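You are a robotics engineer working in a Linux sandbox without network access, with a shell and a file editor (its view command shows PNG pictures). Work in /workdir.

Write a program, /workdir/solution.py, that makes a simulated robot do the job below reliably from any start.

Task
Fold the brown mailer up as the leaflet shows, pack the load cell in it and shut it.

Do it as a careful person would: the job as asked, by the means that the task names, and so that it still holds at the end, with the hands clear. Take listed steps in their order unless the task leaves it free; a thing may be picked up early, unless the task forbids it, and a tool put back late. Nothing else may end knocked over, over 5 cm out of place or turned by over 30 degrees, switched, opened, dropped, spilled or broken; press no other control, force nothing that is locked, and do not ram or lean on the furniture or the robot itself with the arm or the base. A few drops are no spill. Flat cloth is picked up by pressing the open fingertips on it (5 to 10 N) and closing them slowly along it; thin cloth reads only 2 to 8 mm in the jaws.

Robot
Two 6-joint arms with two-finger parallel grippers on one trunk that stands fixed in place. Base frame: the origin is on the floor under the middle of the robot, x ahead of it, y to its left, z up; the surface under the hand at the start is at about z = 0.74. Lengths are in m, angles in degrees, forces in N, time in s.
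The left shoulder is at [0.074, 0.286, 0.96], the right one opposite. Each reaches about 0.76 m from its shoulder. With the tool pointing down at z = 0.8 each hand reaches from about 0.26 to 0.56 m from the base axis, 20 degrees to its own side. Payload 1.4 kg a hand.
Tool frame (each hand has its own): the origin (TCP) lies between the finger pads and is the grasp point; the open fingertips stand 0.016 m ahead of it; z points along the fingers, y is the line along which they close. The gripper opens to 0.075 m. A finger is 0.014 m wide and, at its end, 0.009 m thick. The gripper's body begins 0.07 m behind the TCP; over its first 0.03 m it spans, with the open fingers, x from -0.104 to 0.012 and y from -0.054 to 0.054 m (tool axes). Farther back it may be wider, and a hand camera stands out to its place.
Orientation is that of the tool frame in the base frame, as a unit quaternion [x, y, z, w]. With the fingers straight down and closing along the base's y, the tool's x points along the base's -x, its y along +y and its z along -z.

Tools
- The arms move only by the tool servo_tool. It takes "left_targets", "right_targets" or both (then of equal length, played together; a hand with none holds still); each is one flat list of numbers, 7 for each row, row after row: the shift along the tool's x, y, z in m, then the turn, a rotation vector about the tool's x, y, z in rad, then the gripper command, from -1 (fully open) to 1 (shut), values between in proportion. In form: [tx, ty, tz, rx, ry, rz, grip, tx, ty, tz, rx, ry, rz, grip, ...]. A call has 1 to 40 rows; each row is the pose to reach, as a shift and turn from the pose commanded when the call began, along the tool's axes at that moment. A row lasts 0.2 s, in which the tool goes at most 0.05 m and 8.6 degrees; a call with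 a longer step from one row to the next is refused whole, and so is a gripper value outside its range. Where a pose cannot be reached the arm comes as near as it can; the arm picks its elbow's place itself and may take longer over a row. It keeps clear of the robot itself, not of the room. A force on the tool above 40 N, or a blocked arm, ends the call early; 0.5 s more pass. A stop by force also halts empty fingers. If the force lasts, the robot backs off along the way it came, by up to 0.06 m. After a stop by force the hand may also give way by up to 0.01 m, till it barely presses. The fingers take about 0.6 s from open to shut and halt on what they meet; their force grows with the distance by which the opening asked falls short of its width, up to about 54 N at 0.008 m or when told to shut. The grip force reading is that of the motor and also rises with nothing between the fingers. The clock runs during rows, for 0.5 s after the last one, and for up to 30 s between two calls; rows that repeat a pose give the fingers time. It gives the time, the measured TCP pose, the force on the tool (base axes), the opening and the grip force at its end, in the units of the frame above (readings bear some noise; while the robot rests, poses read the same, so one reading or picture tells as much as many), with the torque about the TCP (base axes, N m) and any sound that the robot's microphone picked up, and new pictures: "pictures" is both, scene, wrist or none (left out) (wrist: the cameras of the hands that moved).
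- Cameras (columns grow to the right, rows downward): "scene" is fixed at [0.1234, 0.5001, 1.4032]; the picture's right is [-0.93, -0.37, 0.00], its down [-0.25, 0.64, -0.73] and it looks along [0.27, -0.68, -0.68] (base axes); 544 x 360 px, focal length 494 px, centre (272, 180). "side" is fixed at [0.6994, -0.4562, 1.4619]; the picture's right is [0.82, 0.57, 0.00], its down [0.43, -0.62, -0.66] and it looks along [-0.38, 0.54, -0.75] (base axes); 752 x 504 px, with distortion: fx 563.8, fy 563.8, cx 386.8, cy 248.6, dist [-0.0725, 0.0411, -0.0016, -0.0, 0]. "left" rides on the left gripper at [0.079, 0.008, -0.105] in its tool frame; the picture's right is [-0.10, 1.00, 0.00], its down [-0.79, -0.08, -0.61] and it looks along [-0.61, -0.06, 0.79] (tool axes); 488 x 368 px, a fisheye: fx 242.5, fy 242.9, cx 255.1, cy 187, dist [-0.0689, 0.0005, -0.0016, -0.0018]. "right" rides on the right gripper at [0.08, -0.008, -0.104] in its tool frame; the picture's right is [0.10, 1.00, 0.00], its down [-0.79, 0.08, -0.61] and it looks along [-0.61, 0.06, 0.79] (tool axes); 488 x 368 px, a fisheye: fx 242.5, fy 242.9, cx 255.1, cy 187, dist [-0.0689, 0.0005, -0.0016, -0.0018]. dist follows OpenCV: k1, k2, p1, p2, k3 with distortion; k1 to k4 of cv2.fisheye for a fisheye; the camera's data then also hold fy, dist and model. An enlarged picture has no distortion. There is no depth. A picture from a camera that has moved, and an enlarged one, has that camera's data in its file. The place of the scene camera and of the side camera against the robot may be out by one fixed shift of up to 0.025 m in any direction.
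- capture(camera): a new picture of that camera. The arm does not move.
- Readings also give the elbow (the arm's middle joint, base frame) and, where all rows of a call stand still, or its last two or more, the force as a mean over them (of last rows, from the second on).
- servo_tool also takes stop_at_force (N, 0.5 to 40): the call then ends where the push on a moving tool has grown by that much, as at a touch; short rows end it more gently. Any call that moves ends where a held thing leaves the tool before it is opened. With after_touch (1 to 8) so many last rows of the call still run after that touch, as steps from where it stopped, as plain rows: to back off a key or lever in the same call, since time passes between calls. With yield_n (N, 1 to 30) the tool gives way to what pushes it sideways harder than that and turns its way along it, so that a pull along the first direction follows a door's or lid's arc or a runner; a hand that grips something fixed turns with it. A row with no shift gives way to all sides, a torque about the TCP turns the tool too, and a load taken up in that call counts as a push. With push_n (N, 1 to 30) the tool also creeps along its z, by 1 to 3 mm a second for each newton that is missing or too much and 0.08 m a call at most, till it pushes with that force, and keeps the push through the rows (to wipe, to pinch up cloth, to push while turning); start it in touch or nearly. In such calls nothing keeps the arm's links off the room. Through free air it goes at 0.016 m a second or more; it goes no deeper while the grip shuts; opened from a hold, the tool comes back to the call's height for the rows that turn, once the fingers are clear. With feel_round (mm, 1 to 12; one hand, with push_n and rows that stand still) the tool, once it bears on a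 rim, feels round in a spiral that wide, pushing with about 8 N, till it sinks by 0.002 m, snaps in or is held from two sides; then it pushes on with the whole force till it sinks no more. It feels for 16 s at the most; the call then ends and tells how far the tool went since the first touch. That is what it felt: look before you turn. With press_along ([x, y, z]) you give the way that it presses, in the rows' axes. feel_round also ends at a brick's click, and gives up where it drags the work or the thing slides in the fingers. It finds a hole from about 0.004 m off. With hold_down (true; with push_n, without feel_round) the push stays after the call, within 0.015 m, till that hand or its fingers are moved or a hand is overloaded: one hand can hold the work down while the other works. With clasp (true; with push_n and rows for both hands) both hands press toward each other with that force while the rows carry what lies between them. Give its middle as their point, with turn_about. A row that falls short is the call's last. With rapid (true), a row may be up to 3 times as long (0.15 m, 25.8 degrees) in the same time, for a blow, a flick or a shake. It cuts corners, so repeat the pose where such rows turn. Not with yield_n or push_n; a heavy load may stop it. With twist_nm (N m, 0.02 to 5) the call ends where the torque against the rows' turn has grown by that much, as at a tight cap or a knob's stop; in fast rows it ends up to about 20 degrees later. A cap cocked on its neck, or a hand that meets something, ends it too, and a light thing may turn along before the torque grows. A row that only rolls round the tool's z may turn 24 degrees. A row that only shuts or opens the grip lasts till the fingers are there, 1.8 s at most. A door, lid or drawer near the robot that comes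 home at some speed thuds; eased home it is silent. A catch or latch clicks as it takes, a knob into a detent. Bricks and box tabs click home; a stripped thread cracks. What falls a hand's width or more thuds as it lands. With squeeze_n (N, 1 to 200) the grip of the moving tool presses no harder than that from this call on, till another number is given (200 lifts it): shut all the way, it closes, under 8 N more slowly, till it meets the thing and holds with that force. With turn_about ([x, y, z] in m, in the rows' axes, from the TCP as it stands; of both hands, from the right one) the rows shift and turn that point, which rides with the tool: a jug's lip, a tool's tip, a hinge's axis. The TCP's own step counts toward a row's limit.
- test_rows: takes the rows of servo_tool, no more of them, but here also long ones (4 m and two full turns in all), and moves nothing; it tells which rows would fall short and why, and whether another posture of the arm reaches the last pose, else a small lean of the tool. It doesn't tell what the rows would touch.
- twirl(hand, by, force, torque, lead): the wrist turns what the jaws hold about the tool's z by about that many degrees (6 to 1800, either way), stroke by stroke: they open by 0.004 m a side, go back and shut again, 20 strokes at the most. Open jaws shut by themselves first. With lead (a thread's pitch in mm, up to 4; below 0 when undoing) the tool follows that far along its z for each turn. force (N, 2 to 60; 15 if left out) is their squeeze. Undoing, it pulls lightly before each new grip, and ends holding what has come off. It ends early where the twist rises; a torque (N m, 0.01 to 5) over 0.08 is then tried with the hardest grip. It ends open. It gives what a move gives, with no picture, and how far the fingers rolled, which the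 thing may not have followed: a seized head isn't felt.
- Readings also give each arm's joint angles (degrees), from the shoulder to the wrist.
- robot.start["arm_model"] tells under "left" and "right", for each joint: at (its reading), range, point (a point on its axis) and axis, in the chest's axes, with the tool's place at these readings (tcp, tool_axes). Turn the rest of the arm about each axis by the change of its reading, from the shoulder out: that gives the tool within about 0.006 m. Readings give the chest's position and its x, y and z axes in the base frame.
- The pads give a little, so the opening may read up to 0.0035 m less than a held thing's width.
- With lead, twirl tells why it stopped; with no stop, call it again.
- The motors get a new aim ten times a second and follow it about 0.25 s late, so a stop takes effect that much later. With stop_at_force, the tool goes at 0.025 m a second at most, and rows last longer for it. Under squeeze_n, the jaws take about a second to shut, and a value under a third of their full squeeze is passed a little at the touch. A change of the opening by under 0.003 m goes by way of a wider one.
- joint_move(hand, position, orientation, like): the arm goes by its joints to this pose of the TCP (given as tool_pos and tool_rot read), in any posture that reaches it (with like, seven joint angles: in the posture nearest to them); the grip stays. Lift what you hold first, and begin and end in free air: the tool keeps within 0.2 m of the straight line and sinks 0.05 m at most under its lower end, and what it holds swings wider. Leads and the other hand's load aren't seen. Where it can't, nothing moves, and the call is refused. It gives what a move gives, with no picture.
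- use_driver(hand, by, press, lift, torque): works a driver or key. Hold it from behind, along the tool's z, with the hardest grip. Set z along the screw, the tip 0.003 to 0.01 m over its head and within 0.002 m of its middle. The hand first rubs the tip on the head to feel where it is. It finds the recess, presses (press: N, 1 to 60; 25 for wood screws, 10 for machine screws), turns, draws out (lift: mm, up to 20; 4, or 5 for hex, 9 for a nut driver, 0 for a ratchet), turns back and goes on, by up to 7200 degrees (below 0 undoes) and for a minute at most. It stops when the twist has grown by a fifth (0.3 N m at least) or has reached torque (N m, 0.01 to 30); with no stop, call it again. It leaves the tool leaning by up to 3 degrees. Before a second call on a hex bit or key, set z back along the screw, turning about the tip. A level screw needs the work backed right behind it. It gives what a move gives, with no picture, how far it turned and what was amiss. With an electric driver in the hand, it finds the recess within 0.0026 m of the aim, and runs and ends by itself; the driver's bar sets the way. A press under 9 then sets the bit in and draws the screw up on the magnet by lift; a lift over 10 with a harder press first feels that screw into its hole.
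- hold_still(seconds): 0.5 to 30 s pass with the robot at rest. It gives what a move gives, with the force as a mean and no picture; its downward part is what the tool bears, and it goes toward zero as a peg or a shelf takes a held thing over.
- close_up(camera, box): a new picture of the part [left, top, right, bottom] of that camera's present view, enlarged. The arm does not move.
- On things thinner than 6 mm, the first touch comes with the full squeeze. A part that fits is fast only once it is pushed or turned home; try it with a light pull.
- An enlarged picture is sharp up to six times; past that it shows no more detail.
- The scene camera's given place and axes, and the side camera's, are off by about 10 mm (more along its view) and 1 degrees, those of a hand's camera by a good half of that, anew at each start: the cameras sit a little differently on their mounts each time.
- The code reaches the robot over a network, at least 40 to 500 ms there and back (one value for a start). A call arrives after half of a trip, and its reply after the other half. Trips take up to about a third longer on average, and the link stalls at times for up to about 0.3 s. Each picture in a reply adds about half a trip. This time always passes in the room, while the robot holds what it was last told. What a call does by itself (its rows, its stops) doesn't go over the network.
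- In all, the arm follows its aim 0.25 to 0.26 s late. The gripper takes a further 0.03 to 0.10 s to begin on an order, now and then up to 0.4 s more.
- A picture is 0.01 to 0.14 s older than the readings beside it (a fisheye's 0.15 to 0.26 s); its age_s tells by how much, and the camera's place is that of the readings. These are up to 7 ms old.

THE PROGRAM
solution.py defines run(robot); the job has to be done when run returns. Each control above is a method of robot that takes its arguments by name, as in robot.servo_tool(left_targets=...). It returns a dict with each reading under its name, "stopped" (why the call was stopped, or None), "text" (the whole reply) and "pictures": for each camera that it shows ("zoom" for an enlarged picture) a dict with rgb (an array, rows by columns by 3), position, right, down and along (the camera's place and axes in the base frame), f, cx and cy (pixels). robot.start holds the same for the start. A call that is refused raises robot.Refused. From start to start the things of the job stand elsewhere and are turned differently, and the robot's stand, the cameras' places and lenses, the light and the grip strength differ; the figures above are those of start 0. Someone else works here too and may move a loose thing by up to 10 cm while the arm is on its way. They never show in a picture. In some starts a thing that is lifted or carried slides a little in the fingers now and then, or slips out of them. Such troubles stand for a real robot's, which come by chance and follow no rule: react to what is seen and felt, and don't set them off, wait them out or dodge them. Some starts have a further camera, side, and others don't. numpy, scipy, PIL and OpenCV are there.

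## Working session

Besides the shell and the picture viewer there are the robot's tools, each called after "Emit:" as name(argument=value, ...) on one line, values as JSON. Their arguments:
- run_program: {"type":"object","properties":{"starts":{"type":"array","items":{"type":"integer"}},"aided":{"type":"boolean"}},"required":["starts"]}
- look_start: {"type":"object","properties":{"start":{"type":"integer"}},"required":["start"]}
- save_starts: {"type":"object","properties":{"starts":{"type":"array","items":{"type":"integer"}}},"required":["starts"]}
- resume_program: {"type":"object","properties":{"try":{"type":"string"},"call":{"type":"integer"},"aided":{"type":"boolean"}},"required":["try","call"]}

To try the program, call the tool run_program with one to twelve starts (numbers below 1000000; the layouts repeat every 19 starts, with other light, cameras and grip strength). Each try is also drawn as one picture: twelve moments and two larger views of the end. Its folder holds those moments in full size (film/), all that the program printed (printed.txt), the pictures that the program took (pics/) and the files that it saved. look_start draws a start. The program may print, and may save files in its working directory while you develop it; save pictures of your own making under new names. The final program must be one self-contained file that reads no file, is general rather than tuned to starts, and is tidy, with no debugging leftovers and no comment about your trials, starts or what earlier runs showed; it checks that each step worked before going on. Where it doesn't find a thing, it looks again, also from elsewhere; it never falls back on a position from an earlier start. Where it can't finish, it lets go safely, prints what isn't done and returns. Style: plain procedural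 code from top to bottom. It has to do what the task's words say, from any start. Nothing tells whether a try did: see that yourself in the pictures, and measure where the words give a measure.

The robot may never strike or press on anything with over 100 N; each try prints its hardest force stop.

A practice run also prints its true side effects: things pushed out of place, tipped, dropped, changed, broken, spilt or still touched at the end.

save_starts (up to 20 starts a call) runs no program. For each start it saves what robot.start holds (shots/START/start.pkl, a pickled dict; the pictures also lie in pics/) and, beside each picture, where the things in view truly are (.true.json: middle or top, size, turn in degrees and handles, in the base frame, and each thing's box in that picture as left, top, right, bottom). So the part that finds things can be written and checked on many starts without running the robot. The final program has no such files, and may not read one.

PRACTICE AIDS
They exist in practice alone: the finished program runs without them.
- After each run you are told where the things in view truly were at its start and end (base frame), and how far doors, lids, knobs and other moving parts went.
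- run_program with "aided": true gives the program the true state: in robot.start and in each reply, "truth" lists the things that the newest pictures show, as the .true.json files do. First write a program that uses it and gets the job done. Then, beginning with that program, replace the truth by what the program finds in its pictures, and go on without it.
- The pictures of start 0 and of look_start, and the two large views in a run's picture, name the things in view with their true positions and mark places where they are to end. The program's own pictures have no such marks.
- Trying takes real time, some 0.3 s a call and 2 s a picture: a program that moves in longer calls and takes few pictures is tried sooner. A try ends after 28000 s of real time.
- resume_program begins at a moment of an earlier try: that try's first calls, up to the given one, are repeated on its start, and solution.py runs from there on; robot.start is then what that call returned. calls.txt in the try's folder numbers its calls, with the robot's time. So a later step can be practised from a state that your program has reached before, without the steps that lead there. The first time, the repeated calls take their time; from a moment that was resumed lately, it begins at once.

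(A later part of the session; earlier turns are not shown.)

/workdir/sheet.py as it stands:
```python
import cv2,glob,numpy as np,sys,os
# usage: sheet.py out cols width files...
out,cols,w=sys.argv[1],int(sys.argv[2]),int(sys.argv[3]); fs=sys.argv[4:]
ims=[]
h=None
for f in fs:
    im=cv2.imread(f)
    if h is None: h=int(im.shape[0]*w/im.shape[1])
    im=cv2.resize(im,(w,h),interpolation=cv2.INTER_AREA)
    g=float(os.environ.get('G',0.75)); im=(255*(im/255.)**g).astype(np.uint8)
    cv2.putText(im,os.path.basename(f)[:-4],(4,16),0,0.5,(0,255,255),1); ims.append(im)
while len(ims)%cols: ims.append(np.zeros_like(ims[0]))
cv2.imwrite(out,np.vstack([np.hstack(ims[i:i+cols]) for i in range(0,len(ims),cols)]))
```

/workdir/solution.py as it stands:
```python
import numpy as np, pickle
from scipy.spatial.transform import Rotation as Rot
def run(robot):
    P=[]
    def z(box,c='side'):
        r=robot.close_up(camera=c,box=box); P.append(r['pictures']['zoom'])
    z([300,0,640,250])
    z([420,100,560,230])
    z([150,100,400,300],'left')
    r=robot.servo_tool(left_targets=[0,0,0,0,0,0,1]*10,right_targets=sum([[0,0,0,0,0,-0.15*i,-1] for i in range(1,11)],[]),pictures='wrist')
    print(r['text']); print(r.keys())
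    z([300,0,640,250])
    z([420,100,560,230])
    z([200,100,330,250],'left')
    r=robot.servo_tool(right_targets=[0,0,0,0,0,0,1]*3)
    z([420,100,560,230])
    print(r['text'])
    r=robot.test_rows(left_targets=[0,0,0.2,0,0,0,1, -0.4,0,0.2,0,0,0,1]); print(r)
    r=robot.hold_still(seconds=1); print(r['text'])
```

View /workdir/pics/a.png

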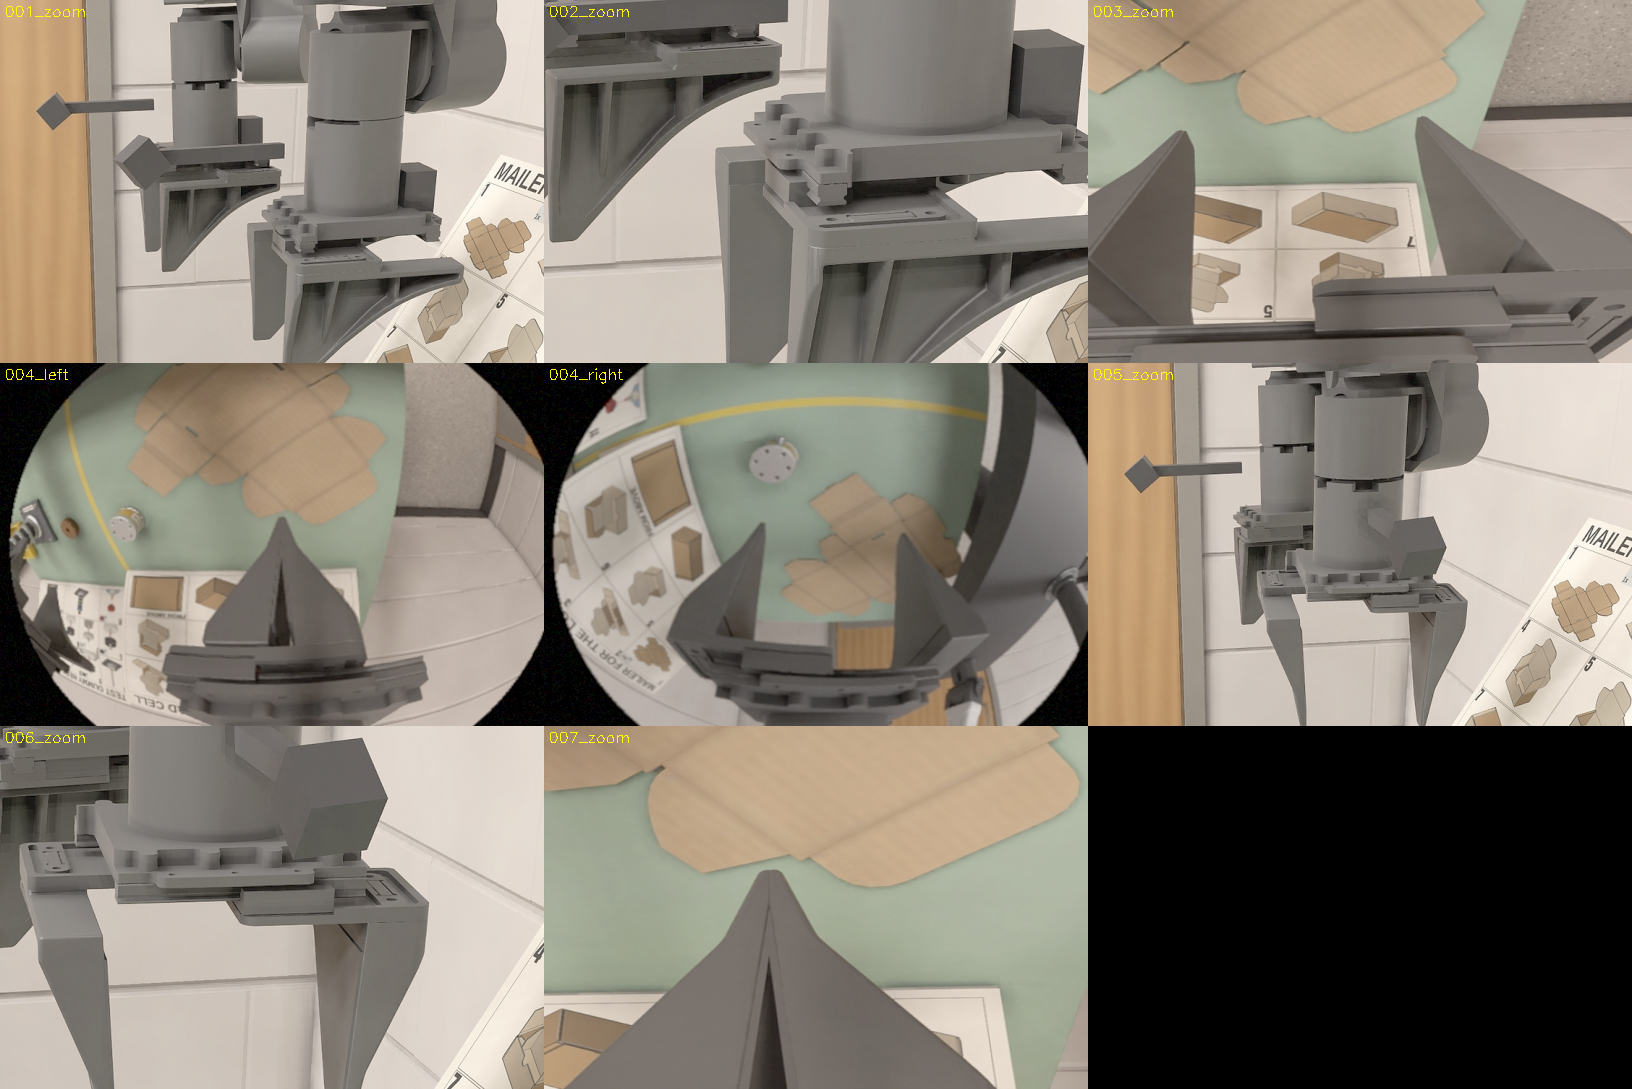

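```bash
mkdir -p /workdir/dev; cd /workdir/dev; cat > base.py <<'E'
import numpy as np, pickle, cv2
from scipy.spatial.transform import Rotation as Rot
HANDS=('left','right')
S={}
LOG=[]
def rv(v): return Rot.from_rotvec(v).as_matrix()
def rz(d): return rv([0,0,np.radians(d)])
def rx(d): return rv([np.radians(d),0,0])
def ry(d): return rv([0,np.radians(d),0])
R0=np.diag([-1.,1,-1])
def pose(p,R):
    T=np.eye(4);T[:3,:3]=R;T[:3,3]=p;return T
def reading(h,r=None):
    r=r or S['last']
    return pose(r[h+'_tool_pos'],Rot.from_quat(r[h+'_tool_rot']).as_matrix())
def init(robot):
    S['robot']=robot;S['last']=robot.start
    S['cmd']={h:reading(h) for h in HANDS}
    S['grip']={h:float(np.clip(1-2*robot.start[h+'_opening']/0.075,-1,1)) for h in HANDS}
    S['truth']={}
    note(robot.start)
def note(r):
    if 'left_tool_pos' in r: S['last']=r
    for t in r.get('truth',[]) or []: S['truth'][t['name']]=t
    LOG.append((r,{h:S['cmd'][h].copy() for h in HANDS}))
    return r
def between(A,B,u):
    w=Rot.from_matrix(A[:3,:3].T@B[:3,:3]).as_rotvec()
    return pose(A[:3,3]+(B[:3,3]-A[:3,3])*u,A[:3,:3]@rv(w*u))
def nrows(A,B,step,turn):
    d=np.linalg.norm(A[:3,3]-B[:3,3]);a=np.degrees(Rot.from_matrix(A[:3,:3].T@B[:3,:3]).magnitude())
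    return max(1,int(np.ceil(max(d/step,a/turn)-1e-9)))
def play(paths,pictures='none',**kw):
    """paths: hand -> list of (T,grip)"""
    n=max(len(p) for p in paths.values())
    for i in range(0,n,40):
        args={};end={}
        for h,p in paths.items():
            p=(p+[p[-1]]*(n-len(p)))[i:i+40];C=np.linalg.inv(S['cmd'][h]);rows=[]
            for T,g in p:
                D=C@T;rows+=[*D[:3,3],*Rot.from_matrix(D[:3,:3]).as_rotvec(),g]
            args[h+'_targets']=[float(x) for x in rows];end[h]=p[-1]
        r=S['robot'].servo_tool(pictures=pictures if i+40>=n else 'none',**args,**kw)
        for h in end: S['cmd'][h]=end[h][0].copy();S['grip'][h]=end[h][1]
        if r['stopped']:
            print('STOP',r['stopped'])
            for h in end: S['cmd'][h]=reading(h,r)
        note(r)
        if r['stopped']: break
    return r
def path(h,pts,step=0.03,turn=7,hold=0):
    A=S['cmd'][h];g0=S['grip'][h];out=[]
    for B in pts:
        g=g0
        if isinstance(B,tuple): B,g=B
        n=nrows(A,B,step,turn)
        out+=[(between(A,B,(i+1)/n),g0+(g-g0)*(i+1)/n) for i in range(n)]
        A=B;g0=g
    return out+[out[-1]]*hold
def go(h,*pts,step=0.03,turn=7,hold=0,**kw):
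    return play({h:path(h,pts,step,turn,hold)},**kw)
def go2(L,R,step=0.03,turn=7,hold=0,**kw):
    return play({'left':path('left',L,step,turn,hold),'right':path('right',R,step,turn,hold)},**kw)
def zoom(c,box):
    return note(S['robot'].close_up(camera=c,box=[int(b) for b in box]))['pictures']['zoom']
def capture(c):
    return note(S['robot'].capture(camera=c))['pictures'][c]
def save(): pickle.dump(LOG,open('log.pkl','wb'))
def mailer():
    t=S['truth']['brown mailer'];return pose([*t['centre'][:2],0.74],rz(t['yaw']))
def angles():
    return ' '.join(''.join(w[0] for w in n.split()[2:])+'=%.0f'%t['now'] for n,t in sorted(S['truth'].items()) if 'now' in t and abs(t['now'])>0.5)
def show(h,tag=''):
    D=reading(h);C=S['cmd'][h]
    print(tag,h,'t',S['last']['clock'],'read',np.round(D[:3,3]*1000,1),'err',np.round((D[:3,3]-C[:3,3])*1000,1),'rot',np.round(np.degrees(Rot.from_matrix(D[:3,:3]@C[:3,:3].T).as_rotvec()),1),'F',S['last'][h+'_wrist_force'])
E
cat > e1.py <<'E'
def run(robot):
    init(robot)
    M=mailer();c=M[:3,3]
    for h,sg in (('left',1),('right',-1)):
        o='right' if h=='left' else 'left'
        go(o,pose([0.28,-sg*0.33,1.0],R0))
        for (dx,dy,z,yaw,tilt,roll) in [(0,0,.2,-30,0,0),(0,0,.12,-30,0,0),(0,0,.05,-30,0,0),(.05,.05,.1,-30,0,0),(.05,-.05,.1,-30,0,0),(-.05,.05,.1,-30,0,0),(0,0,.1,-90,0,0),(0,0,.1,30,0,0),(0,0,.1,-45,-25,0),(0,0,.1,-45,-25,20),(0,0,.1,-45,0,-20),(0,0,.1,-90,-25,0),(0,0,.12,-30,0,0)]:
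            T=pose(c+[dx,sg*dy,z],rz(sg*yaw)@ry(tilt)@rx(sg*roll)@R0)
            go(h,T,hold=1);show(h)
            capture(h);zoom(h,[70,0,430,250])
    save()
E
cat base.py e1.py > ../solution.py
```

```text
(no output)
```

Emit:
run_program(starts=[10], aided=true)

```text
start 10: the program ran to its end; ended at 72 s after 80 calls; force stops 0; side effects: none; picture: runs/006_start10/film.png
truly, at the start (base frame, m): brown mailer middle [0.4, 0.043, 0.741], turned -73.0 degrees; load cell middle [0.547, -0.141, 0.758], turned 27.0 degrees; brown mailer inside top [0.404, 0.044, 0.743], turned -73.0 degrees; brown mailer left front ear middle [0.31, 0.108, 0.741], turned to -0.0 degrees (shut 90.0, open 0.0); red cable nut middle [0.435, -0.377, 0.897], turned -90.0 degrees; brown mailer left outer wall middle [0.371, 0.137, 0.741], turned to -0.0 degrees (shut 90.0, open 0.0); cable bushing middle [0.435, -0.377, 0.881], turned -90.0 degrees; brown mailer left wall top middle [0.363, 0.163, 0.741], turned to -0.0 degrees (shut 90.0, open 0.0); brown mailer front wall middle [0.335, 0.023, 0.741], turned to 0.0 degrees (shut 90.0, open 0.0); blue head plate middle [0.435, -0.377, 0.869], turned -90.0 degrees; brown mailer left inner wall middle [0.355, 0.189, 0.741], turned to -0.0 degrees (shut 90.0, open 0.0); rubber middle [0.435, -0.377, 0.855], turned -90.0 degrees; neck disc middle [0.435, -0.377, 0.842], turned -90.0 degrees; brown mailer left back ear middle [0.438, 0.148, 0.741], turned to 0.0 degrees (shut 90.0, open 0.0); rubber middle [0.435, -0.377, 0.83], turned -90.0 degrees; brown mailer back wall middle [0.466, 0.064, 0.741], turned to -0.0 degrees (shut 90.0, open 0.0)
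truly, at the end (base frame, m): brown mailer middle [0.4, 0.043, 0.741], turned -73.0 degrees; load cell middle [0.547, -0.141, 0.758], turned 27.0 degrees; brown mailer inside top [0.404, 0.044, 0.743], turned -73.0 degrees; brown mailer right front ear middle [0.363, -0.061, 0.741], turned to -0.0 degrees (shut 90.0, open 0.0); brown mailer right outer wall middle [0.429, -0.05, 0.741], turned to -0.0 degrees (shut 90.0, open 0.0); brown mailer right wall top middle [0.438, -0.077, 0.741], turned to -0.0 degrees (shut 90.0, open 0.0); brown mailer front wall middle [0.335, 0.023, 0.741], turned to 0.0 degrees (shut 90.0, open 0.0); brown mailer right inner wall middle [0.446, -0.103, 0.741], turned to -0.0 degrees (shut 90.0, open 0.0); brown mailer right back ear middle [0.49, -0.021, 0.741], turned to 0.0 degrees (shut 90.0, open 0.0); brown mailer back wall middle [0.466, 0.064, 0.741], turned to -0.0 degrees (shut 90.0, open 0.0); brown mailer left front ear middle [0.31, 0.108, 0.741], turned to -0.0 degrees (shut 90.0, open 0.0); brown mailer left outer wall middle [0.371, 0.137, 0.741], turned to -0.0 degrees (shut 90.0, open 0.0); brown mailer right lid wing middle [0.553, 0.008, 0.741], turned to 0.0 degrees (shut 90.0, open 0.0); brown mailer lid middle [0.529, 0.083, 0.741], turned to -0.0 degrees (shut 90.0, open 0.0); brown mailer left back ear middle [0.438, 0.148, 0.741], turned to 0.0 degrees (shut 90.0, open 0.0); cracked rubber middle [0.465, -0.237, 0.748], turned -90.0 degrees
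truly, parts that move: brown mailer left front ear turns from 90 (shut) to 0 (open) degrees: -0 at the start, -0 to -0 on the way, -0 at the end; brown mailer left outer wall turns from 90 (shut) to 0 (open) degrees: -0 at the start, -0 to -0 on the way, -0 at the end; brown mailer left wall top turns from 90 (shut) to 0 (open) degrees: -0 at the start, -0 to -0 on the way, -0 at the end; brown mailer front wall turns from 90 (shut) to 0 (open) degrees: 0 at the start, 0 to 0 on the way, 0 at the end; brown mailer left inner wall turns from 90 (shut) to 0 (open) degrees: -0 at the start, -0 to -0 on the way, -0 at the end; brown mailer left back ear turns from 90 (shut) to 0 (open) degrees: 0 at the start, 0 to 0 on the way, 0 at the end; brown mailer back wall turns from 90 (shut) to 0 (open) degrees: -0 at the start, -0 to -0 on the way, -0 at the end; brown mailer right outer wall turns from 90 (shut) to 0 (open) degrees: -0 at the start, -0 to -0 on the way, -0 at the end
402.1  42.7 864.6] err [ 2.1 -0.3  4.6] rot [-0.3 -0.5  0.5] F [2.2, -1.6, 1.5]
 left t 7.0 read [401.5  42.2 792.9] err [ 1.5 -0.8  2.9] rot [-0.1 -0.3  0.5] F [-0.1, 0.2, 0.0]
 left t 8.8 read [450.2  92.4 840.5] err [ 0.2 -0.6  0.5] rot [ 0.1 -0.3  0.2] F [-0.7, 0.3, 0.0]
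 left t 10.3 read [447.1  25.1 836.1] err [-2.9 32.1 -3.9] rot [ 0.6  0.8 -0.1] F [-0.3, 0.2, 0.4]
 left t 12.5 read [341.2 123.6 830.7] err [-8.8 30.6 -9.3] rot [0.8 1.2 0.1] F [-4.1, 0.7, -2.9]
 left t 15.5 read [399.   71.1 840.2] err [-1.  28.1  0.2] rot [-0.3 -0.5  0.5] F [-1.1, 0.1, -0.1]
 left t 20.3 read [397.5  71.2 836.6] err [-2.5 28.2 -3.4] rot [ 0.2  0.3 -0.3] F [3.6, -2.2, 0.2]
 left t 23.9 read [398.9  72.7 837.2] err [-1.1 29.7 -2.8] rot [0.3 0.1 0.5] F [1.4, -1.4, -0.2]
 left t 25.6 read [399.  72. 841.] err [-1. 29.  1.] rot [-0.1 -0.1 -0.3] F [-0.3, 0.3, 0.8]
 left t 28.2 read [397.6  71.7 840.4] err [-2.4 28.7  0.4] rot [ 0.1 -0.5  0. ] F [-3.4, 1.4, 0.5]
 left t 30.9 read [399.1  72.2 837.5] err [-0.9 29.2 -2.5] rot [0.3 0.4 0.5] F [1.3, -0.9, 0.2]
 left t 34.1 read [398.3  69.7 860.5] err [-1.7 26.7  0.5] rot [-0.5 -0.2 -0.5] F [5.5, -2.5, 0.0]
 right t 40.5 read [378.7 -26.3 950.8] err [-21.3 -69.3  10.8] rot [ 0.7 -0.7 -5.8] F [-3.4, -4.9, -2.0]
 right t 42.4 read [379.  -25.6 871.1] err [-21.  -68.6  11.1] rot [ 0.3 -0.3 -5.8] F [1.3, 1.3, 0.3]
 right t 44.1 read [379.6 -25.4 803.3] err [-20.4 -68.4  13.3] rot [ 0.5 -0.5 -5.8] F [-1.0, -0.9, 2.0]
 right t 46.0 read [421.  -80.6 845.5] err [-29.  -73.6   5.5] rot [-0.1  0.1 -5.8] F [-0.7, -0.1, -1.2]
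 right t 47.7 read [443.8  10.7 853.9] err [ -6.2 -82.3  13.9] rot [ 2.9 -3.4 -5.6] F [-5.0, -4.4, -0.4]
 right t 49.9 read [325.1 -83.7 849.6] err [-24.9 -76.7   9.6] rot [ 0.6 -0.8 -5.6] F [5.3, 4.2, 0.7]
 right t 52.8 read [376.7 -44.2 850. ] err [-23.3 -87.2  10. ] rot [ 0.6 -0.6 -6.2] F [-4.0, -5.4, -0.1]
 right t 57.6 read [374.4 -43.3 847.1] err [-25.6 -86.3   7.1] rot [ 0.1 -0.  -5. ] F [1.8, 1.2, -0.7]
 right t 61.2 read [375.3 -45.2 847.2] err [-24.7 -88.2   7.2] rot [-0.1 -0.1 -6. ] F [0.2, 0.5, 1.1]
 right t 62.9 read [375.3 -44.1 851.3] err [-24.7 -87.1  11.3] rot [ 0.4 -0.6 -5.3] F [-2.1, -2.4, 0.6]
 right t 65.5 read [374.4 -43.3 850.8] err [-25.6 -86.3  10.8] rot [ 0.1 -0.6 -5.6] F [-2.0, -0.2, 0.4]
 right t 68.3 read [375.5 -44.6 847.2] err [-24.5 -87.6   7.2] rot [ 0. -0. -6.] F [2.7, 2.3, -0.4]
 right t 71.4 read [374.6 -42.9 870.7] err [-25.4 -85.9  10.7] rot [ 0.6 -0.3 -5. ] F [-2.5, -3.1, 0.0]
```

```bash
cd /workdir; python3 - <<'E'
import pickle
L=pickle.load(open('runs/006_start10/log.pkl','rb'))
std=set(L[0][0].keys())|{'f','cx'}
for i,(r,c) in enumerate(L):
    ex={k:v for k,v in r.items() if k not in std and 'allow' not in k and 'mean' not in k}
    if ex: print(i,ex)
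for i in (1,14,17,41,42,45): print(i,L[i][0].get('left_joint angles'),L[i][0].get('right_joint angles'))
print(L[14][0]['text'][:1500])
E
python3 sheet.py pics/a.png 4 480 runs/006_start10/pics/0{03,04,06,07,09,10,27,28}*.png
```

```text
3 {'taken': ''}
4 {'0.47 times; it has an f, cx and cy of its own': ''}
6 {'taken': ''}
7 {'0.47 times; it has an f, cx and cy of its own': ''}
9 {'taken': ''}
10 {'0.47 times; it has an f, cx and cy of its own': ''}
12 {'taken': ''}
13 {'0.47 times; it has an f, cx and cy of its own': ''}
14 {'left hand out of reach, approached as far as the arm can': 'row 3 (row 3: joint 4 at its end (1 is at the shoulder); short by 0.003 m and 0.0 degrees)'}
15 {'taken': ''}
16 {'0.47 times; it has an f, cx and cy of its own': ''}
18 {'taken': ''}
19 {'0.47 times; it has an f, cx and cy of its own': ''}
21 {'taken': ''}
22 {'0.47 times; it has an f, cx and cy of its own': ''}
24 {'taken': ''}
25 {'0.47 times; it has an f, cx and cy of its own': ''}
27 {'taken': ''}
28 {'0.47 times; it has an f, cx and cy of its own': ''}
30 {'taken': ''}
31 {'0.47 times; it has an f, cx and cy of its own': ''}
33 {'taken': ''}
34 {'0.47 times; it has an f, cx and cy of its own': ''}
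36 {'taken': ''}
37 {'0.47 times; it has an f, cx and cy of its own': ''}
39 {'taken': ''}
40 {'0.47 times; it has an f, cx and cy of its own': ''}
42 {'right hand out of reach, approached as far as the arm can': 'row 12 (row 12: joint 4 at its end (1 is at the shoulder); short by 0.017 m and 1.0 degrees)'}
43 {'taken': ''}
44 {'0.47 times; it has an f, cx and cy of its own': ''}
46 {'taken': ''}
47 {'0.47 times; it has an f, cx and cy of its own': ''}
49 {'taken': ''}
50 {'0.47 times; it has an f, cx and cy of its own': ''}
52 {'taken': ''}
53 {'0.47 times; it has an f, cx and cy of its own': ''}
54 {'right hand out of reach, approached as far as the arm can': 'row 4 (row 4: joint 4 at its end (1 is at the shoulder); short by 0.018 m and 0.0 degrees)'}
55 {'taken': ''}
56 {'0.47 times; it has an f, cx and cy of its own': ''}
58 {'taken': ''}
59 {'0.47 times; it has an f, cx and cy of its own': ''}
61 {'taken': ''}
62 {'0.47 times; it has an f, cx and cy of its own': ''}
64 {'taken': ''}
65 {'0.47 times; it has an f, cx and cy of its own': ''}
67 {'taken': ''}
68 {'0.47 times; it has an f, cx and cy of its own': ''}
70 {'taken': ''}
71 {'0.47 times; it has an f, cx and cy of its own': ''}
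73 {'taken': ''}
74 {'0.47 times; it has an f, cx and cy of its own': ''}
76 {'taken': ''}
77 {'0.47 times; it has an f, cx and cy of its own': ''}
79 {'taken': ''}
80 {'0.47 times; it has an f, cx and cy of its own': ''}
1 [32.9, 19.5, 0.0, 88.2, 72.6, 90.4, 32.9] [-6.3, -1.1, 0.0, 101.6, 79.7, 90.1, -6.3]
14 [34.9, 75.4, 0.0, 17.2, 88.4, 90.0, 4.8] [-6.3, -1.1, 0.0, 101.6, 79.6, 90.1, -6.4]
17 [31.9, 31.4, 0.0, 99.6, 50.4, 90.0, 2.0] [-6.3, -1.1, 0.0, 101.6, 79.6, 90.1, -6.4]
41 [-12.4, -0.8, 0.0, 101.6, 79.3, 89.9, -12.2] [-6.3, -1.2, 0.0, 101.6, 79.7, 90.1, -6.4]
42 [-12.6, -0.8, 0.0, 101.6, 79.3, 89.9, -12.4] [39.1, 46.3, 0.0, 46.1, 86.6, 90.0, 14.8]
45 [-12.6, -0.8, 0.0, 101.6, 79.3, 89.9, -12.4] [39.2, 46.3, 0.0, 64.4, 68.8, 90.0, 14.8]
clock: 10.3
left_tool_pos: [0.4471, 0.0251, 0.8361]
left_tool_rot: [0.26, 0.966, 0.003, -0.008]
left_wrist_force: [-0.3, 0.2, 0.4]
left_ft_torque: [0.03, 0.0, -0.08]
left_opening: 0.075
left_grip_force: 0.0
left_joint angles: [34.9, 75.4, 0.0, 17.2, 88.4, 90.0, 4.8]
left_elbow: [0.2878, 0.1436, 1.0262]
left hand out of reach, approached as far as the arm can: row 3 (row 3: joint 4 at its end (1 is at the shoulder); short by 0.003 m and 0.0 degrees)
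right_tool_pos: [0.2804, -0.3296, 0.9982]
right_tool_rot: [-0.001, 1.0, -0.001, -0.001]
right_wrist_force: [1.0, -0.6, -0.4]
right_ft_torque: [0.0, -0.04, 0.01]
right_opening: 0.075
right_grip_force: 0.0
right_joint angles: [-6.3, -1.1, 0.0, 101.6, 79.6, 90.1, -6.4]
right_elbow: [0.0758, -0.3025, 1.2233]
left joints allow a turn about the tool's z of: [120.0, -110.0]
chest position: [0.0001, 0.0, 0.9601]
chest axes: [[1.0, 0.0, 0.0], [0.0, 1.0, 0.0], [0.0, 0.0, 1.0]][ WARN:0@0.101] global loadsave.cpp:275 findDecoder imread_('runs/006_start10/pics/006*.png'): can't open/read file: check file path/integrity
Traceback (most recent call last):
  File "/workdir/sheet.py", line 9, in <module>
    im=cv2.resize(im,(w,h),interpolation=cv2.INTER_AREA)
cv2.error: OpenCV(4.12.0) /io/opencv/modules/imgproc/src/resize.cpp:4208: error: (-215:Assertion failed) !ssize.empty() in function 'resize'
```

View /workdir/pics/a.png

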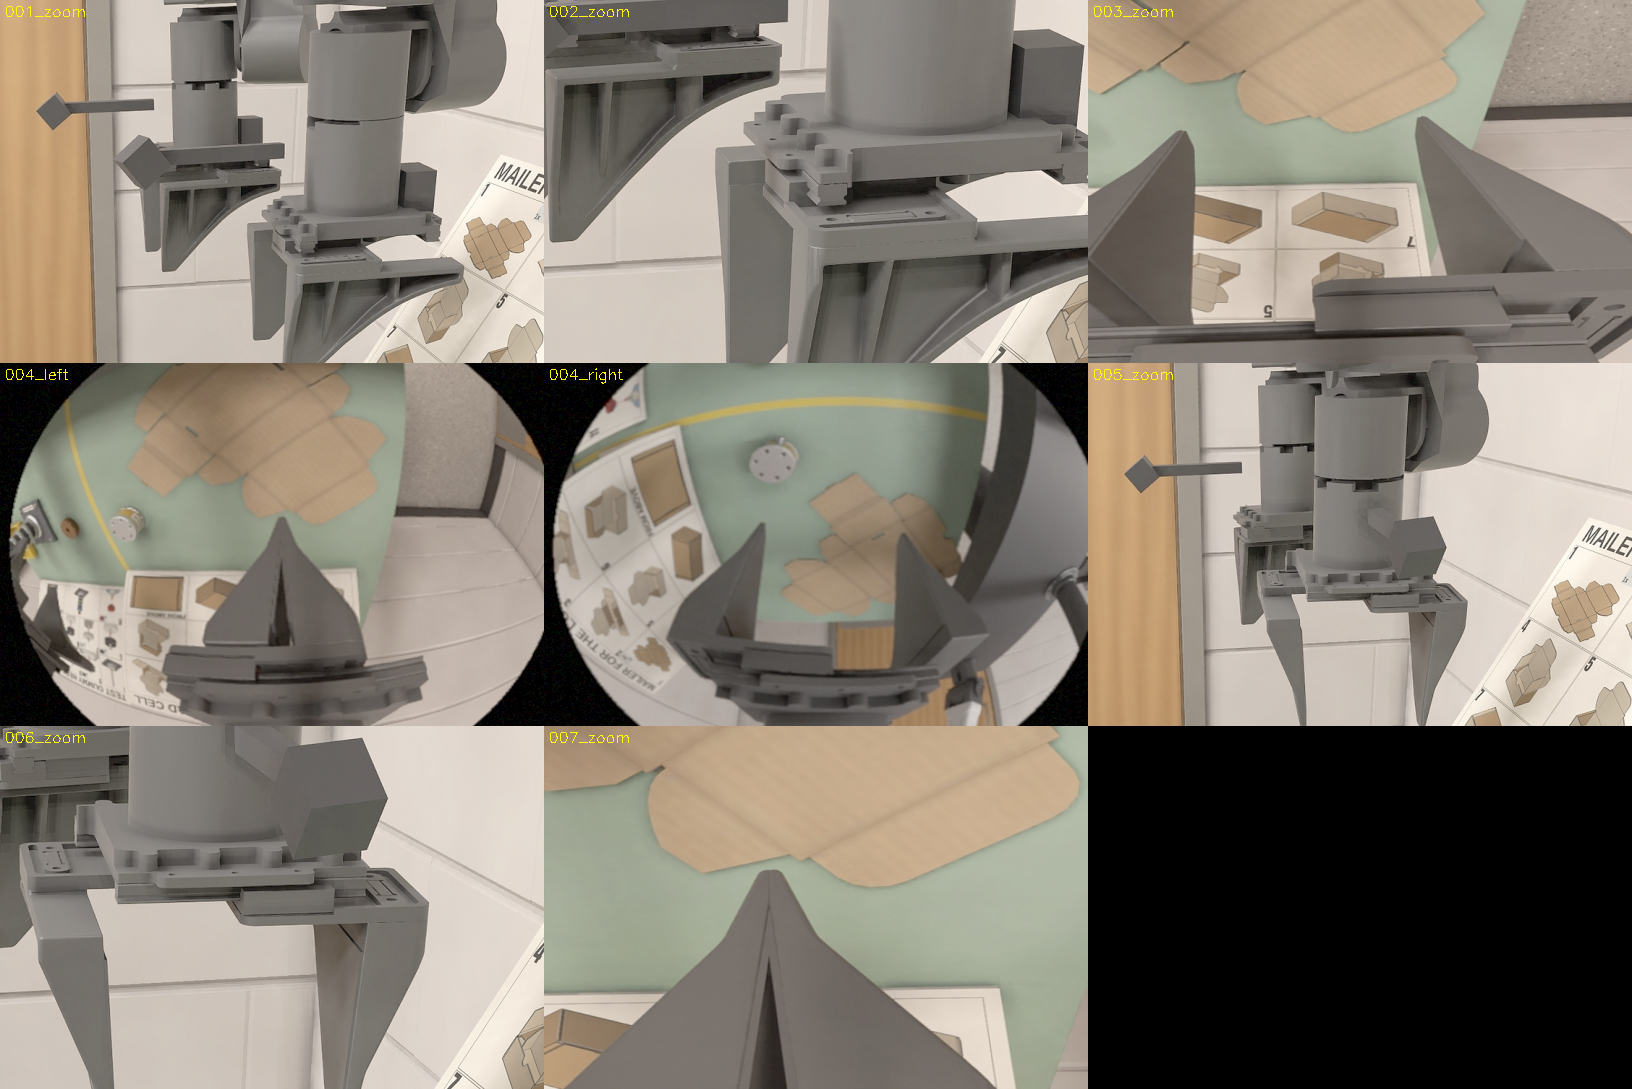

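```bash
cd /workdir/dev; cat > kin0.py <<'E'
import pickle,numpy as np,glob
from scipy.spatial.transform import Rotation as Rot
from scipy.optimize import least_squares
def rv(v): return Rot.from_rotvec(v).as_matrix()
D=[]
for f in glob.glob('../shots/*/start.pkl'):
    r=pickle.load(open(f,'rb')); D.append(r)
D+=[r for r,c in pickle.load(open('../runs/006_start10/log.pkl','rb')) if 'left_tool_pos' in r]
def fk(P,h,q):
    sg=1 if h=='left' else -1
    q=np.radians(q);a=-sg*q[0]
    Z=rv([0,0,a]);p=np.array([0.06,sg*0.3,0.96])+Z@[0.02,0,0]
    R=Z@rv([0,q[1],0]);p=p+R@[0,0,P[0]]
    R=R@rv([0,q[3],0]);p=p+R@[P[1],0,P[2]]
    R=R@rv([0,q[4],0]);p=p+R@[0,0,P[3]]
    R=R@rv([-sg*(q[5]-np.pi/2),0,0])@rv([0,0,-sg*q[6]])
    return p+R@[P[4],0,P[5]],R
for s5 in (1,):
    def res(P):
        o=[]
        for r in D:
            for h in('left','right'):
                p,R=fk(P,h,r[h+'_joint angles'])
                o+=[*(p-r[h+'_tool_pos']),*(0.2*(Rot.from_quat(r[h+'_tool_rot']).inv()*Rot.from_matrix(R)).as_rotvec())]
        return np.array(o)
    s=least_squares(res,[.264,-.06,.245,.074,.044,.166]);print(s.x,np.abs(s.fun.reshape(-1,2,6)).max(0).round(4))
E
python3 kin0.py
```

```text
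[ 0.26396987 -0.06002599  0.24509804  0.07390636  0.0441388   0.16633615] [[0.0006 0.0005 0.0005 0.0004 0.0006 0.0005]
 [0.0007 0.0006 0.0004 0.0006 0.0005 0.0006]]
```

```bash
cd /workdir; ls runs/006_start10/pics | head -20;  python3 sheet.py pics/a.png 4 488 $(ls runs/006_start10/pics/*.png | sed -n '5,12p;23,26p')
```

```text
000_left.json
000_left.png
000_right.json
000_right.png
000_scene.json
000_scene.png
000_side.json
000_side.png
003_left.json
003_left.png
004_zoom.json
004_zoom.png
007_left.json
007_left.png
008_zoom.json
008_zoom.png
010_left.json
010_left.png
011_zoom.json
011_zoom.png
```

View /workdir/pics/a.png

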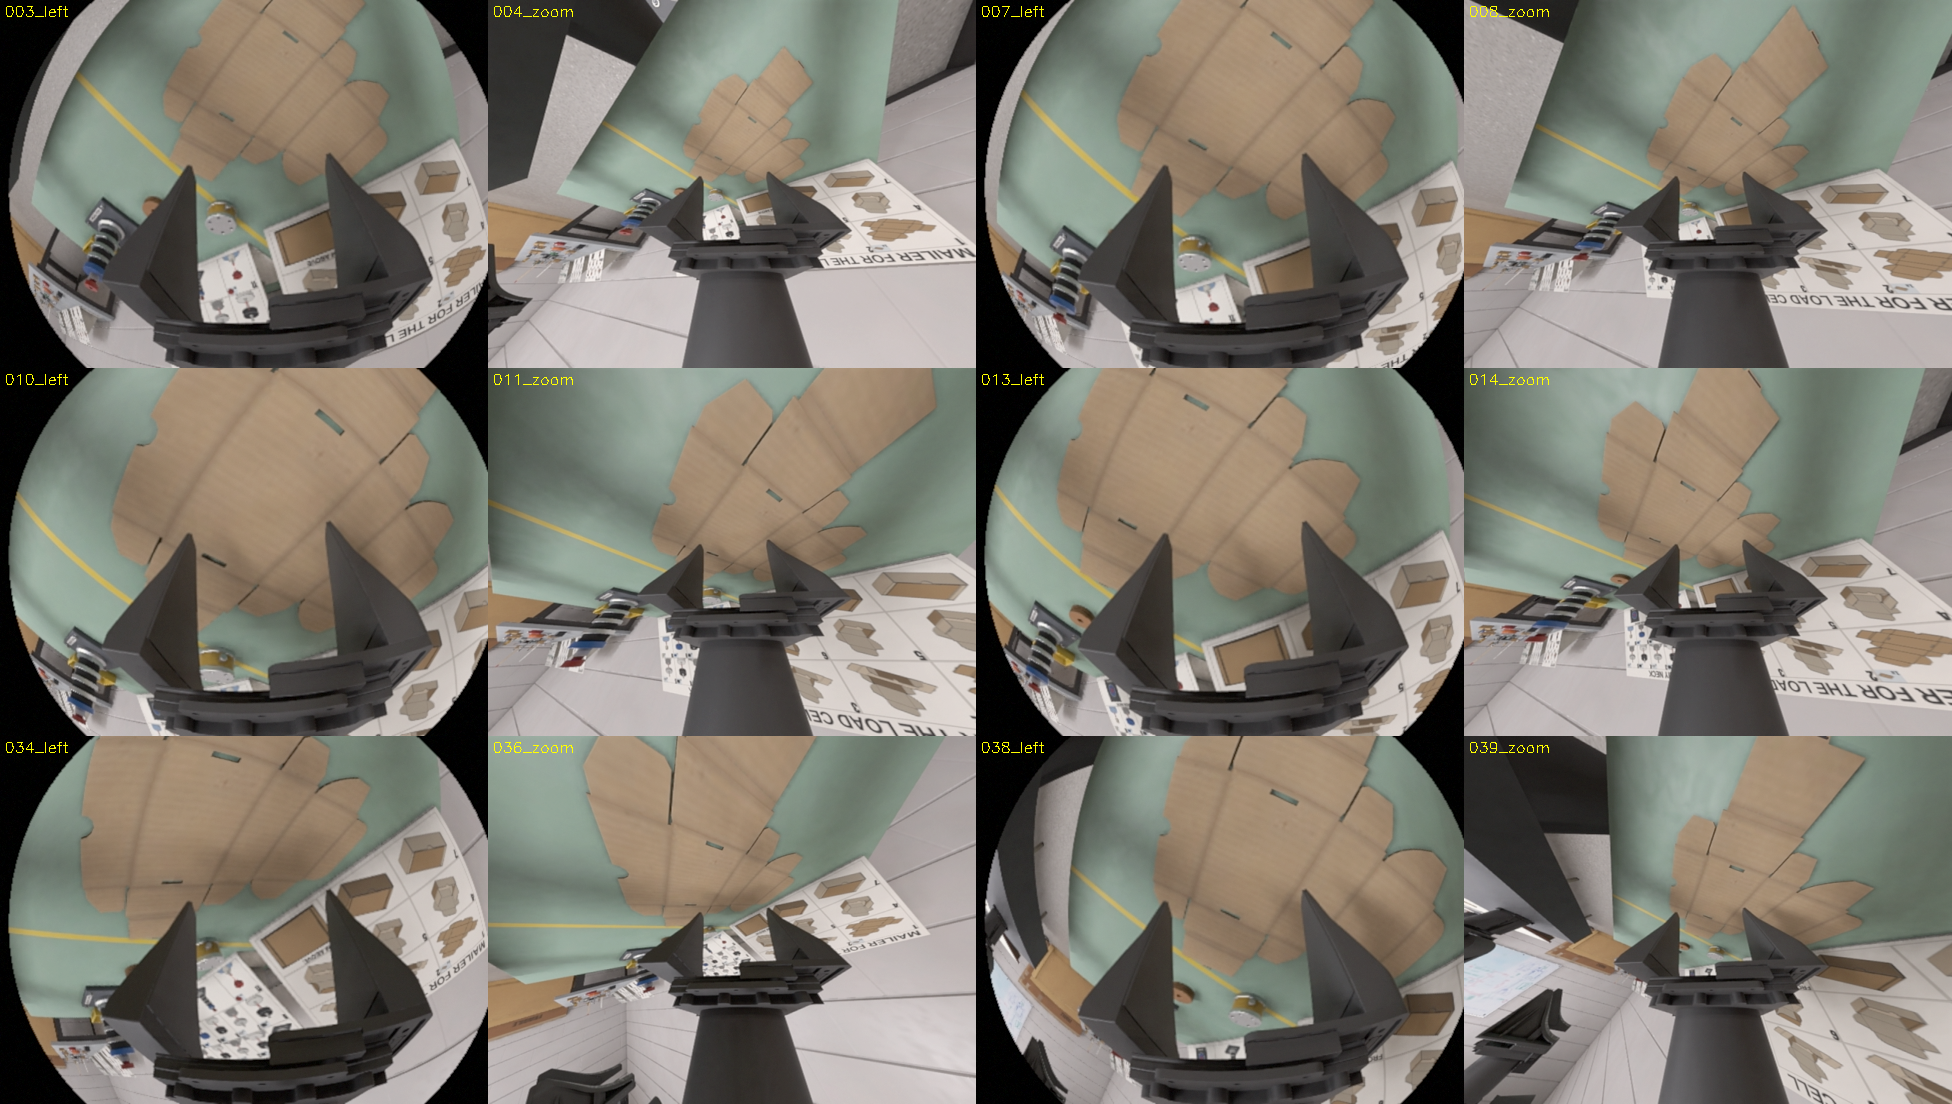

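```bash
cd /workdir/dev; cat > kin.py <<'E'

# ---- arm kinematics
SIGN={'left':1,'right':-1}
LIMITS=np.array([[-148,173],[-88,118],[2,175],[-88,88],[2,178],[-118,118]],float)
def fk(h,q):
    sg=SIGN[h];q=np.radians(q)
    R=rv([0,0,-sg*q[0]]);p=np.array([0.06,sg*0.3,0.96])+R@[0.02,0,0]
    for a,link in zip(q[1:4],([0,0,0.264],[-0.06,0,0.245],[0,0,0.074])):
        R=R@rv([0,a,0]);p=p+R@link
    R=R@rv([-sg*(q[4]-np.pi/2),0,0])@rv([0,0,-sg*q[5]])
    return pose(p+R@[0.0441,0,0.1663],R)
def ik(h,T):
    sg=SIGN[h];R=T[:3,:3]
    w=T[:3,3]-R@[0.0441,0,0.1663]-[0.06,sg*0.3,0.96]
    a=np.arctan2(w[1],w[0]);L=rv([0,0,-a])@R
    pitch=np.arctan2(L[0,2],L[2,2])%(2*np.pi);roll=-np.arcsin(L[1,2])
    K=rv([-roll,0,0])@rv([0,-pitch,0])@L
    r=np.hypot(w[0],w[1])-0.02-0.074*np.sin(pitch);z=w[2]-0.074*np.cos(pitch)
    fore=np.hypot(0.06,0.245);bend=np.arctan2(0.06,0.245)
    c=(r*r+z*z-0.264**2-fore**2)/(2*0.264*fore)
    e=np.arccos(np.clip(c,-1,1))
    q2=np.arctan2(r,z)-np.arctan2(fore*np.sin(e),0.264+fore*np.cos(e));q3=e+bend
    q=np.degrees([-sg*a,q2,q3,pitch-q2-q3,np.pi/2-sg*roll,-sg*np.arctan2(K[1,0],K[0,0])])
    margin=min(np.min(q-LIMITS[:,0]),np.min(LIMITS[:,1]-q),(0.985-c)*200)
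    return q,margin
def joints(h,r): return np.delete(r[h+'_joint angles'],2)
E
cat > vis.py <<'E'

# ---- the mailer's panels (mm, laid flat): parent, hinge point, hinge axis, outline
def mirror(p): return [(-x,y) for x,y in p[::-1]]
def both(p): return p+mirror(p)
PANELS={'base':(None,None,None,both([(73.2,-44),(73.2,44)])),
 'front':('base',(0,-44),(-1,0),[(70.2,-92.4),(70.2,-44),(-70.2,-44),(-70.2,-92.4),(-10.9,-92.4),(-9.4,-86.9),(-5.4,-83),(0,-81.5),(5.4,-83),(9.4,-86.9),(10.9,-92.4)]),
 'back':('base',(0,44),(1,0),both([(70.2,44),(70.2,93.2)])),
 'lid':('back',(0,93.2),(1,0),both([(62.3,93.2),(62.3,177.6)])),
 'flap':('lid',(0,177.6),(1,0),both([(57.2,177.6),(57.2,199),(55.6,207),(51,213.8),(44.3,218.4),(36.2,220)]))}
for _n,_p,_x,_o in (('outer','base',73.2,[(73.2,-44),(79,-45.4),(122.3,-45.4),(122.3,45.4),(79,45.4),(73.2,44)]),
    ('top','outer',122.3,[(122.3,-41.2),(129.2,-41.2),(129.2,41.2),(122.3,41.2)]),
    ('inner','top',129.2,[(129.2,-41.2),(175.7,-38.4),(175.7,-10),(178.7,-8),(178.7,8),(175.7,10),(175.7,38.4),(129.2,41.2)]),
    ('fear','front',70.2,[(70.2,-90.2),(84.5,-89.5),(109.6,-75),(109.6,-50.5),(106,-47),(70.2,-47)]),
    ('bear','back',70.2,[(70.2,47),(106,47),(109.6,50.5),(109.6,75.5),(84.5,90),(70.2,90.8)]),
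    ('wing','lid',62.3,[(62.3,95.8),(69,97),(76,101),(83,107),(89.5,113.5),(96,122),(101.8,131.5),(101.8,157),(62.3,170.5)])):
    for _s,_t in ((1,'R'),(-1,'L')):
        PANELS[_n+_t]=(_p+_t if _p in('outer','top') else _p,(_s*_x,0),(0,-_s),_o if _s>0 else mirror(_o))
HALF=0.0014
def frames(ang):
    F={}
    for n,(par,pt,ax,_) in PANELS.items():
        if par is None: F[n]=pose([0,0,HALF],np.eye(3));continue
        R=rv(np.array([*ax,0.])*np.radians(ang.get(n,0)));p=np.array([*pt,0])/1000
        F[n]=F[par]@pose(p-R@p,R)
    return F
def apply(T,X): return np.asarray(X)@T[:3,:3].T+T[:3,3]
def cam_pose(p):
    U,_,V=np.linalg.svd(np.stack([p['right'],p['down'],p['along']],1))
    return pose(p['position'],U@V)
def project(p,X):
    """Pixels of points given in the camera's frame."""
    r=np.hypot(X[...,0],X[...,1])+1e-12
    if p.get('model')=='fisheye':
        t=np.arctan2(r,X[...,2]);k=p['dist']
        xy=X[...,:2]*(t*(1+t**2*(k[0]+t**2*(k[1]+t**2*(k[2]+t**2*k[3]))))/r)[...,None]
    else:
        xy=X[...,:2]/np.maximum(X[...,2:],1e-4)
        if 'dist' in p:
            k=p['dist'];s=np.minimum((xy**2).sum(-1),1.5);x,y=xy[...,0],xy[...,1]
            xy=xy*(1+s*(k[0]+s*(k[1]+s*k[4])))[...,None]+np.stack([2*k[2]*x*y+k[3]*(s+2*x*x),k[2]*(s+2*y*y)+2*k[3]*x*y],-1)
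    return xy*[p['f'],p.get('fy',p['f'])]+[p['cx']-0.5,p['cy']-0.5]
def sample(im,q):
    s=q.shape[:-1];q=q.reshape(-1,q.shape[-2],2).astype(np.float32)
    return cv2.remap(im,q[...,0],q[...,1],cv2.INTER_LINEAR).reshape(*s,*im.shape[2:])
E
cat > a1.py <<'E'
exec(open('base.py').read());exec(open('kin.py').read());exec(open('vis.py').read())
L=pickle.load(open('../runs/006_start10/log.pkl','rb'))
r=L[20][0]
for h in HANDS: print(joints(h,r),ik(h,reading(h,r)))
M=pose([.4,.043,.74],rz(-73))
ims=[];last=None
for r,c in L[1:]:
    if 'left_tool_pos' in r:last=r
    for h in HANDS:
        if h in r['pictures']:
            p=r['pictures'][h];im=cv2.resize(p['rgb'][...,::-1],None,fx=2,fy=2)
            T=np.linalg.inv(cam_pose(p))@M
            for n,(_,_,_,o) in PANELS.items():
                o=np.array(o+o[:1]);o=np.concatenate([np.linspace(a,b,8) for a,b in zip(o,o[1:])])
                q=project(p,apply(T,np.c_[o/1000,0*o[:,0]+2*HALF]))
                cv2.polylines(im,[((q+.5)*2*16).astype(np.int32)],False,(0,0,255),1,cv2.LINE_AA,4)
            ims.append(im)
            if len(ims) in(1,14): print(np.linalg.inv(reading(h,last))@cam_pose(p))
cv2.imwrite('../pics/a.png',np.vstack([np.hstack([ims[1],ims[7]]),np.hstack([ims[14],ims[21]])]))
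E
python3 a1.py
```

```text
[ 38.8  41.1  80.8  57.6  90.  -50.7] (array([ 38.83475624,  41.04384756,  80.81863309,  57.55571848,
        90.05487052, -50.67928103]), np.float64(30.444281524312686))
[ -6.3  -1.2 101.6  79.6  90.1  -6.4] (array([ -6.26606018,  -1.142656  , 101.59354795,  79.65038145,
        90.12651524,  -6.38053989]), np.float64(8.349618551707664))
[[-9.70363177e-02 -7.85469348e-01 -6.11246151e-01  7.95944736e-02]
 [ 9.95280765e-01 -7.63396032e-02 -5.99037917e-02  6.86168346e-03]
 [ 3.90303575e-04 -6.14174380e-01  7.89170247e-01 -1.04855792e-01]
 [ 0.00000000e+00  0.00000000e+00  0.00000000e+00  1.00000000e+00]]
[[ 0.09948305 -0.78584633 -0.61036765  0.07935295]
 [ 0.99503814  0.07948852  0.0598388  -0.00779754]
 [ 0.00149312 -0.61329203  0.78985483 -0.10417061]
 [ 0.          0.          0.          1.        ]]
```

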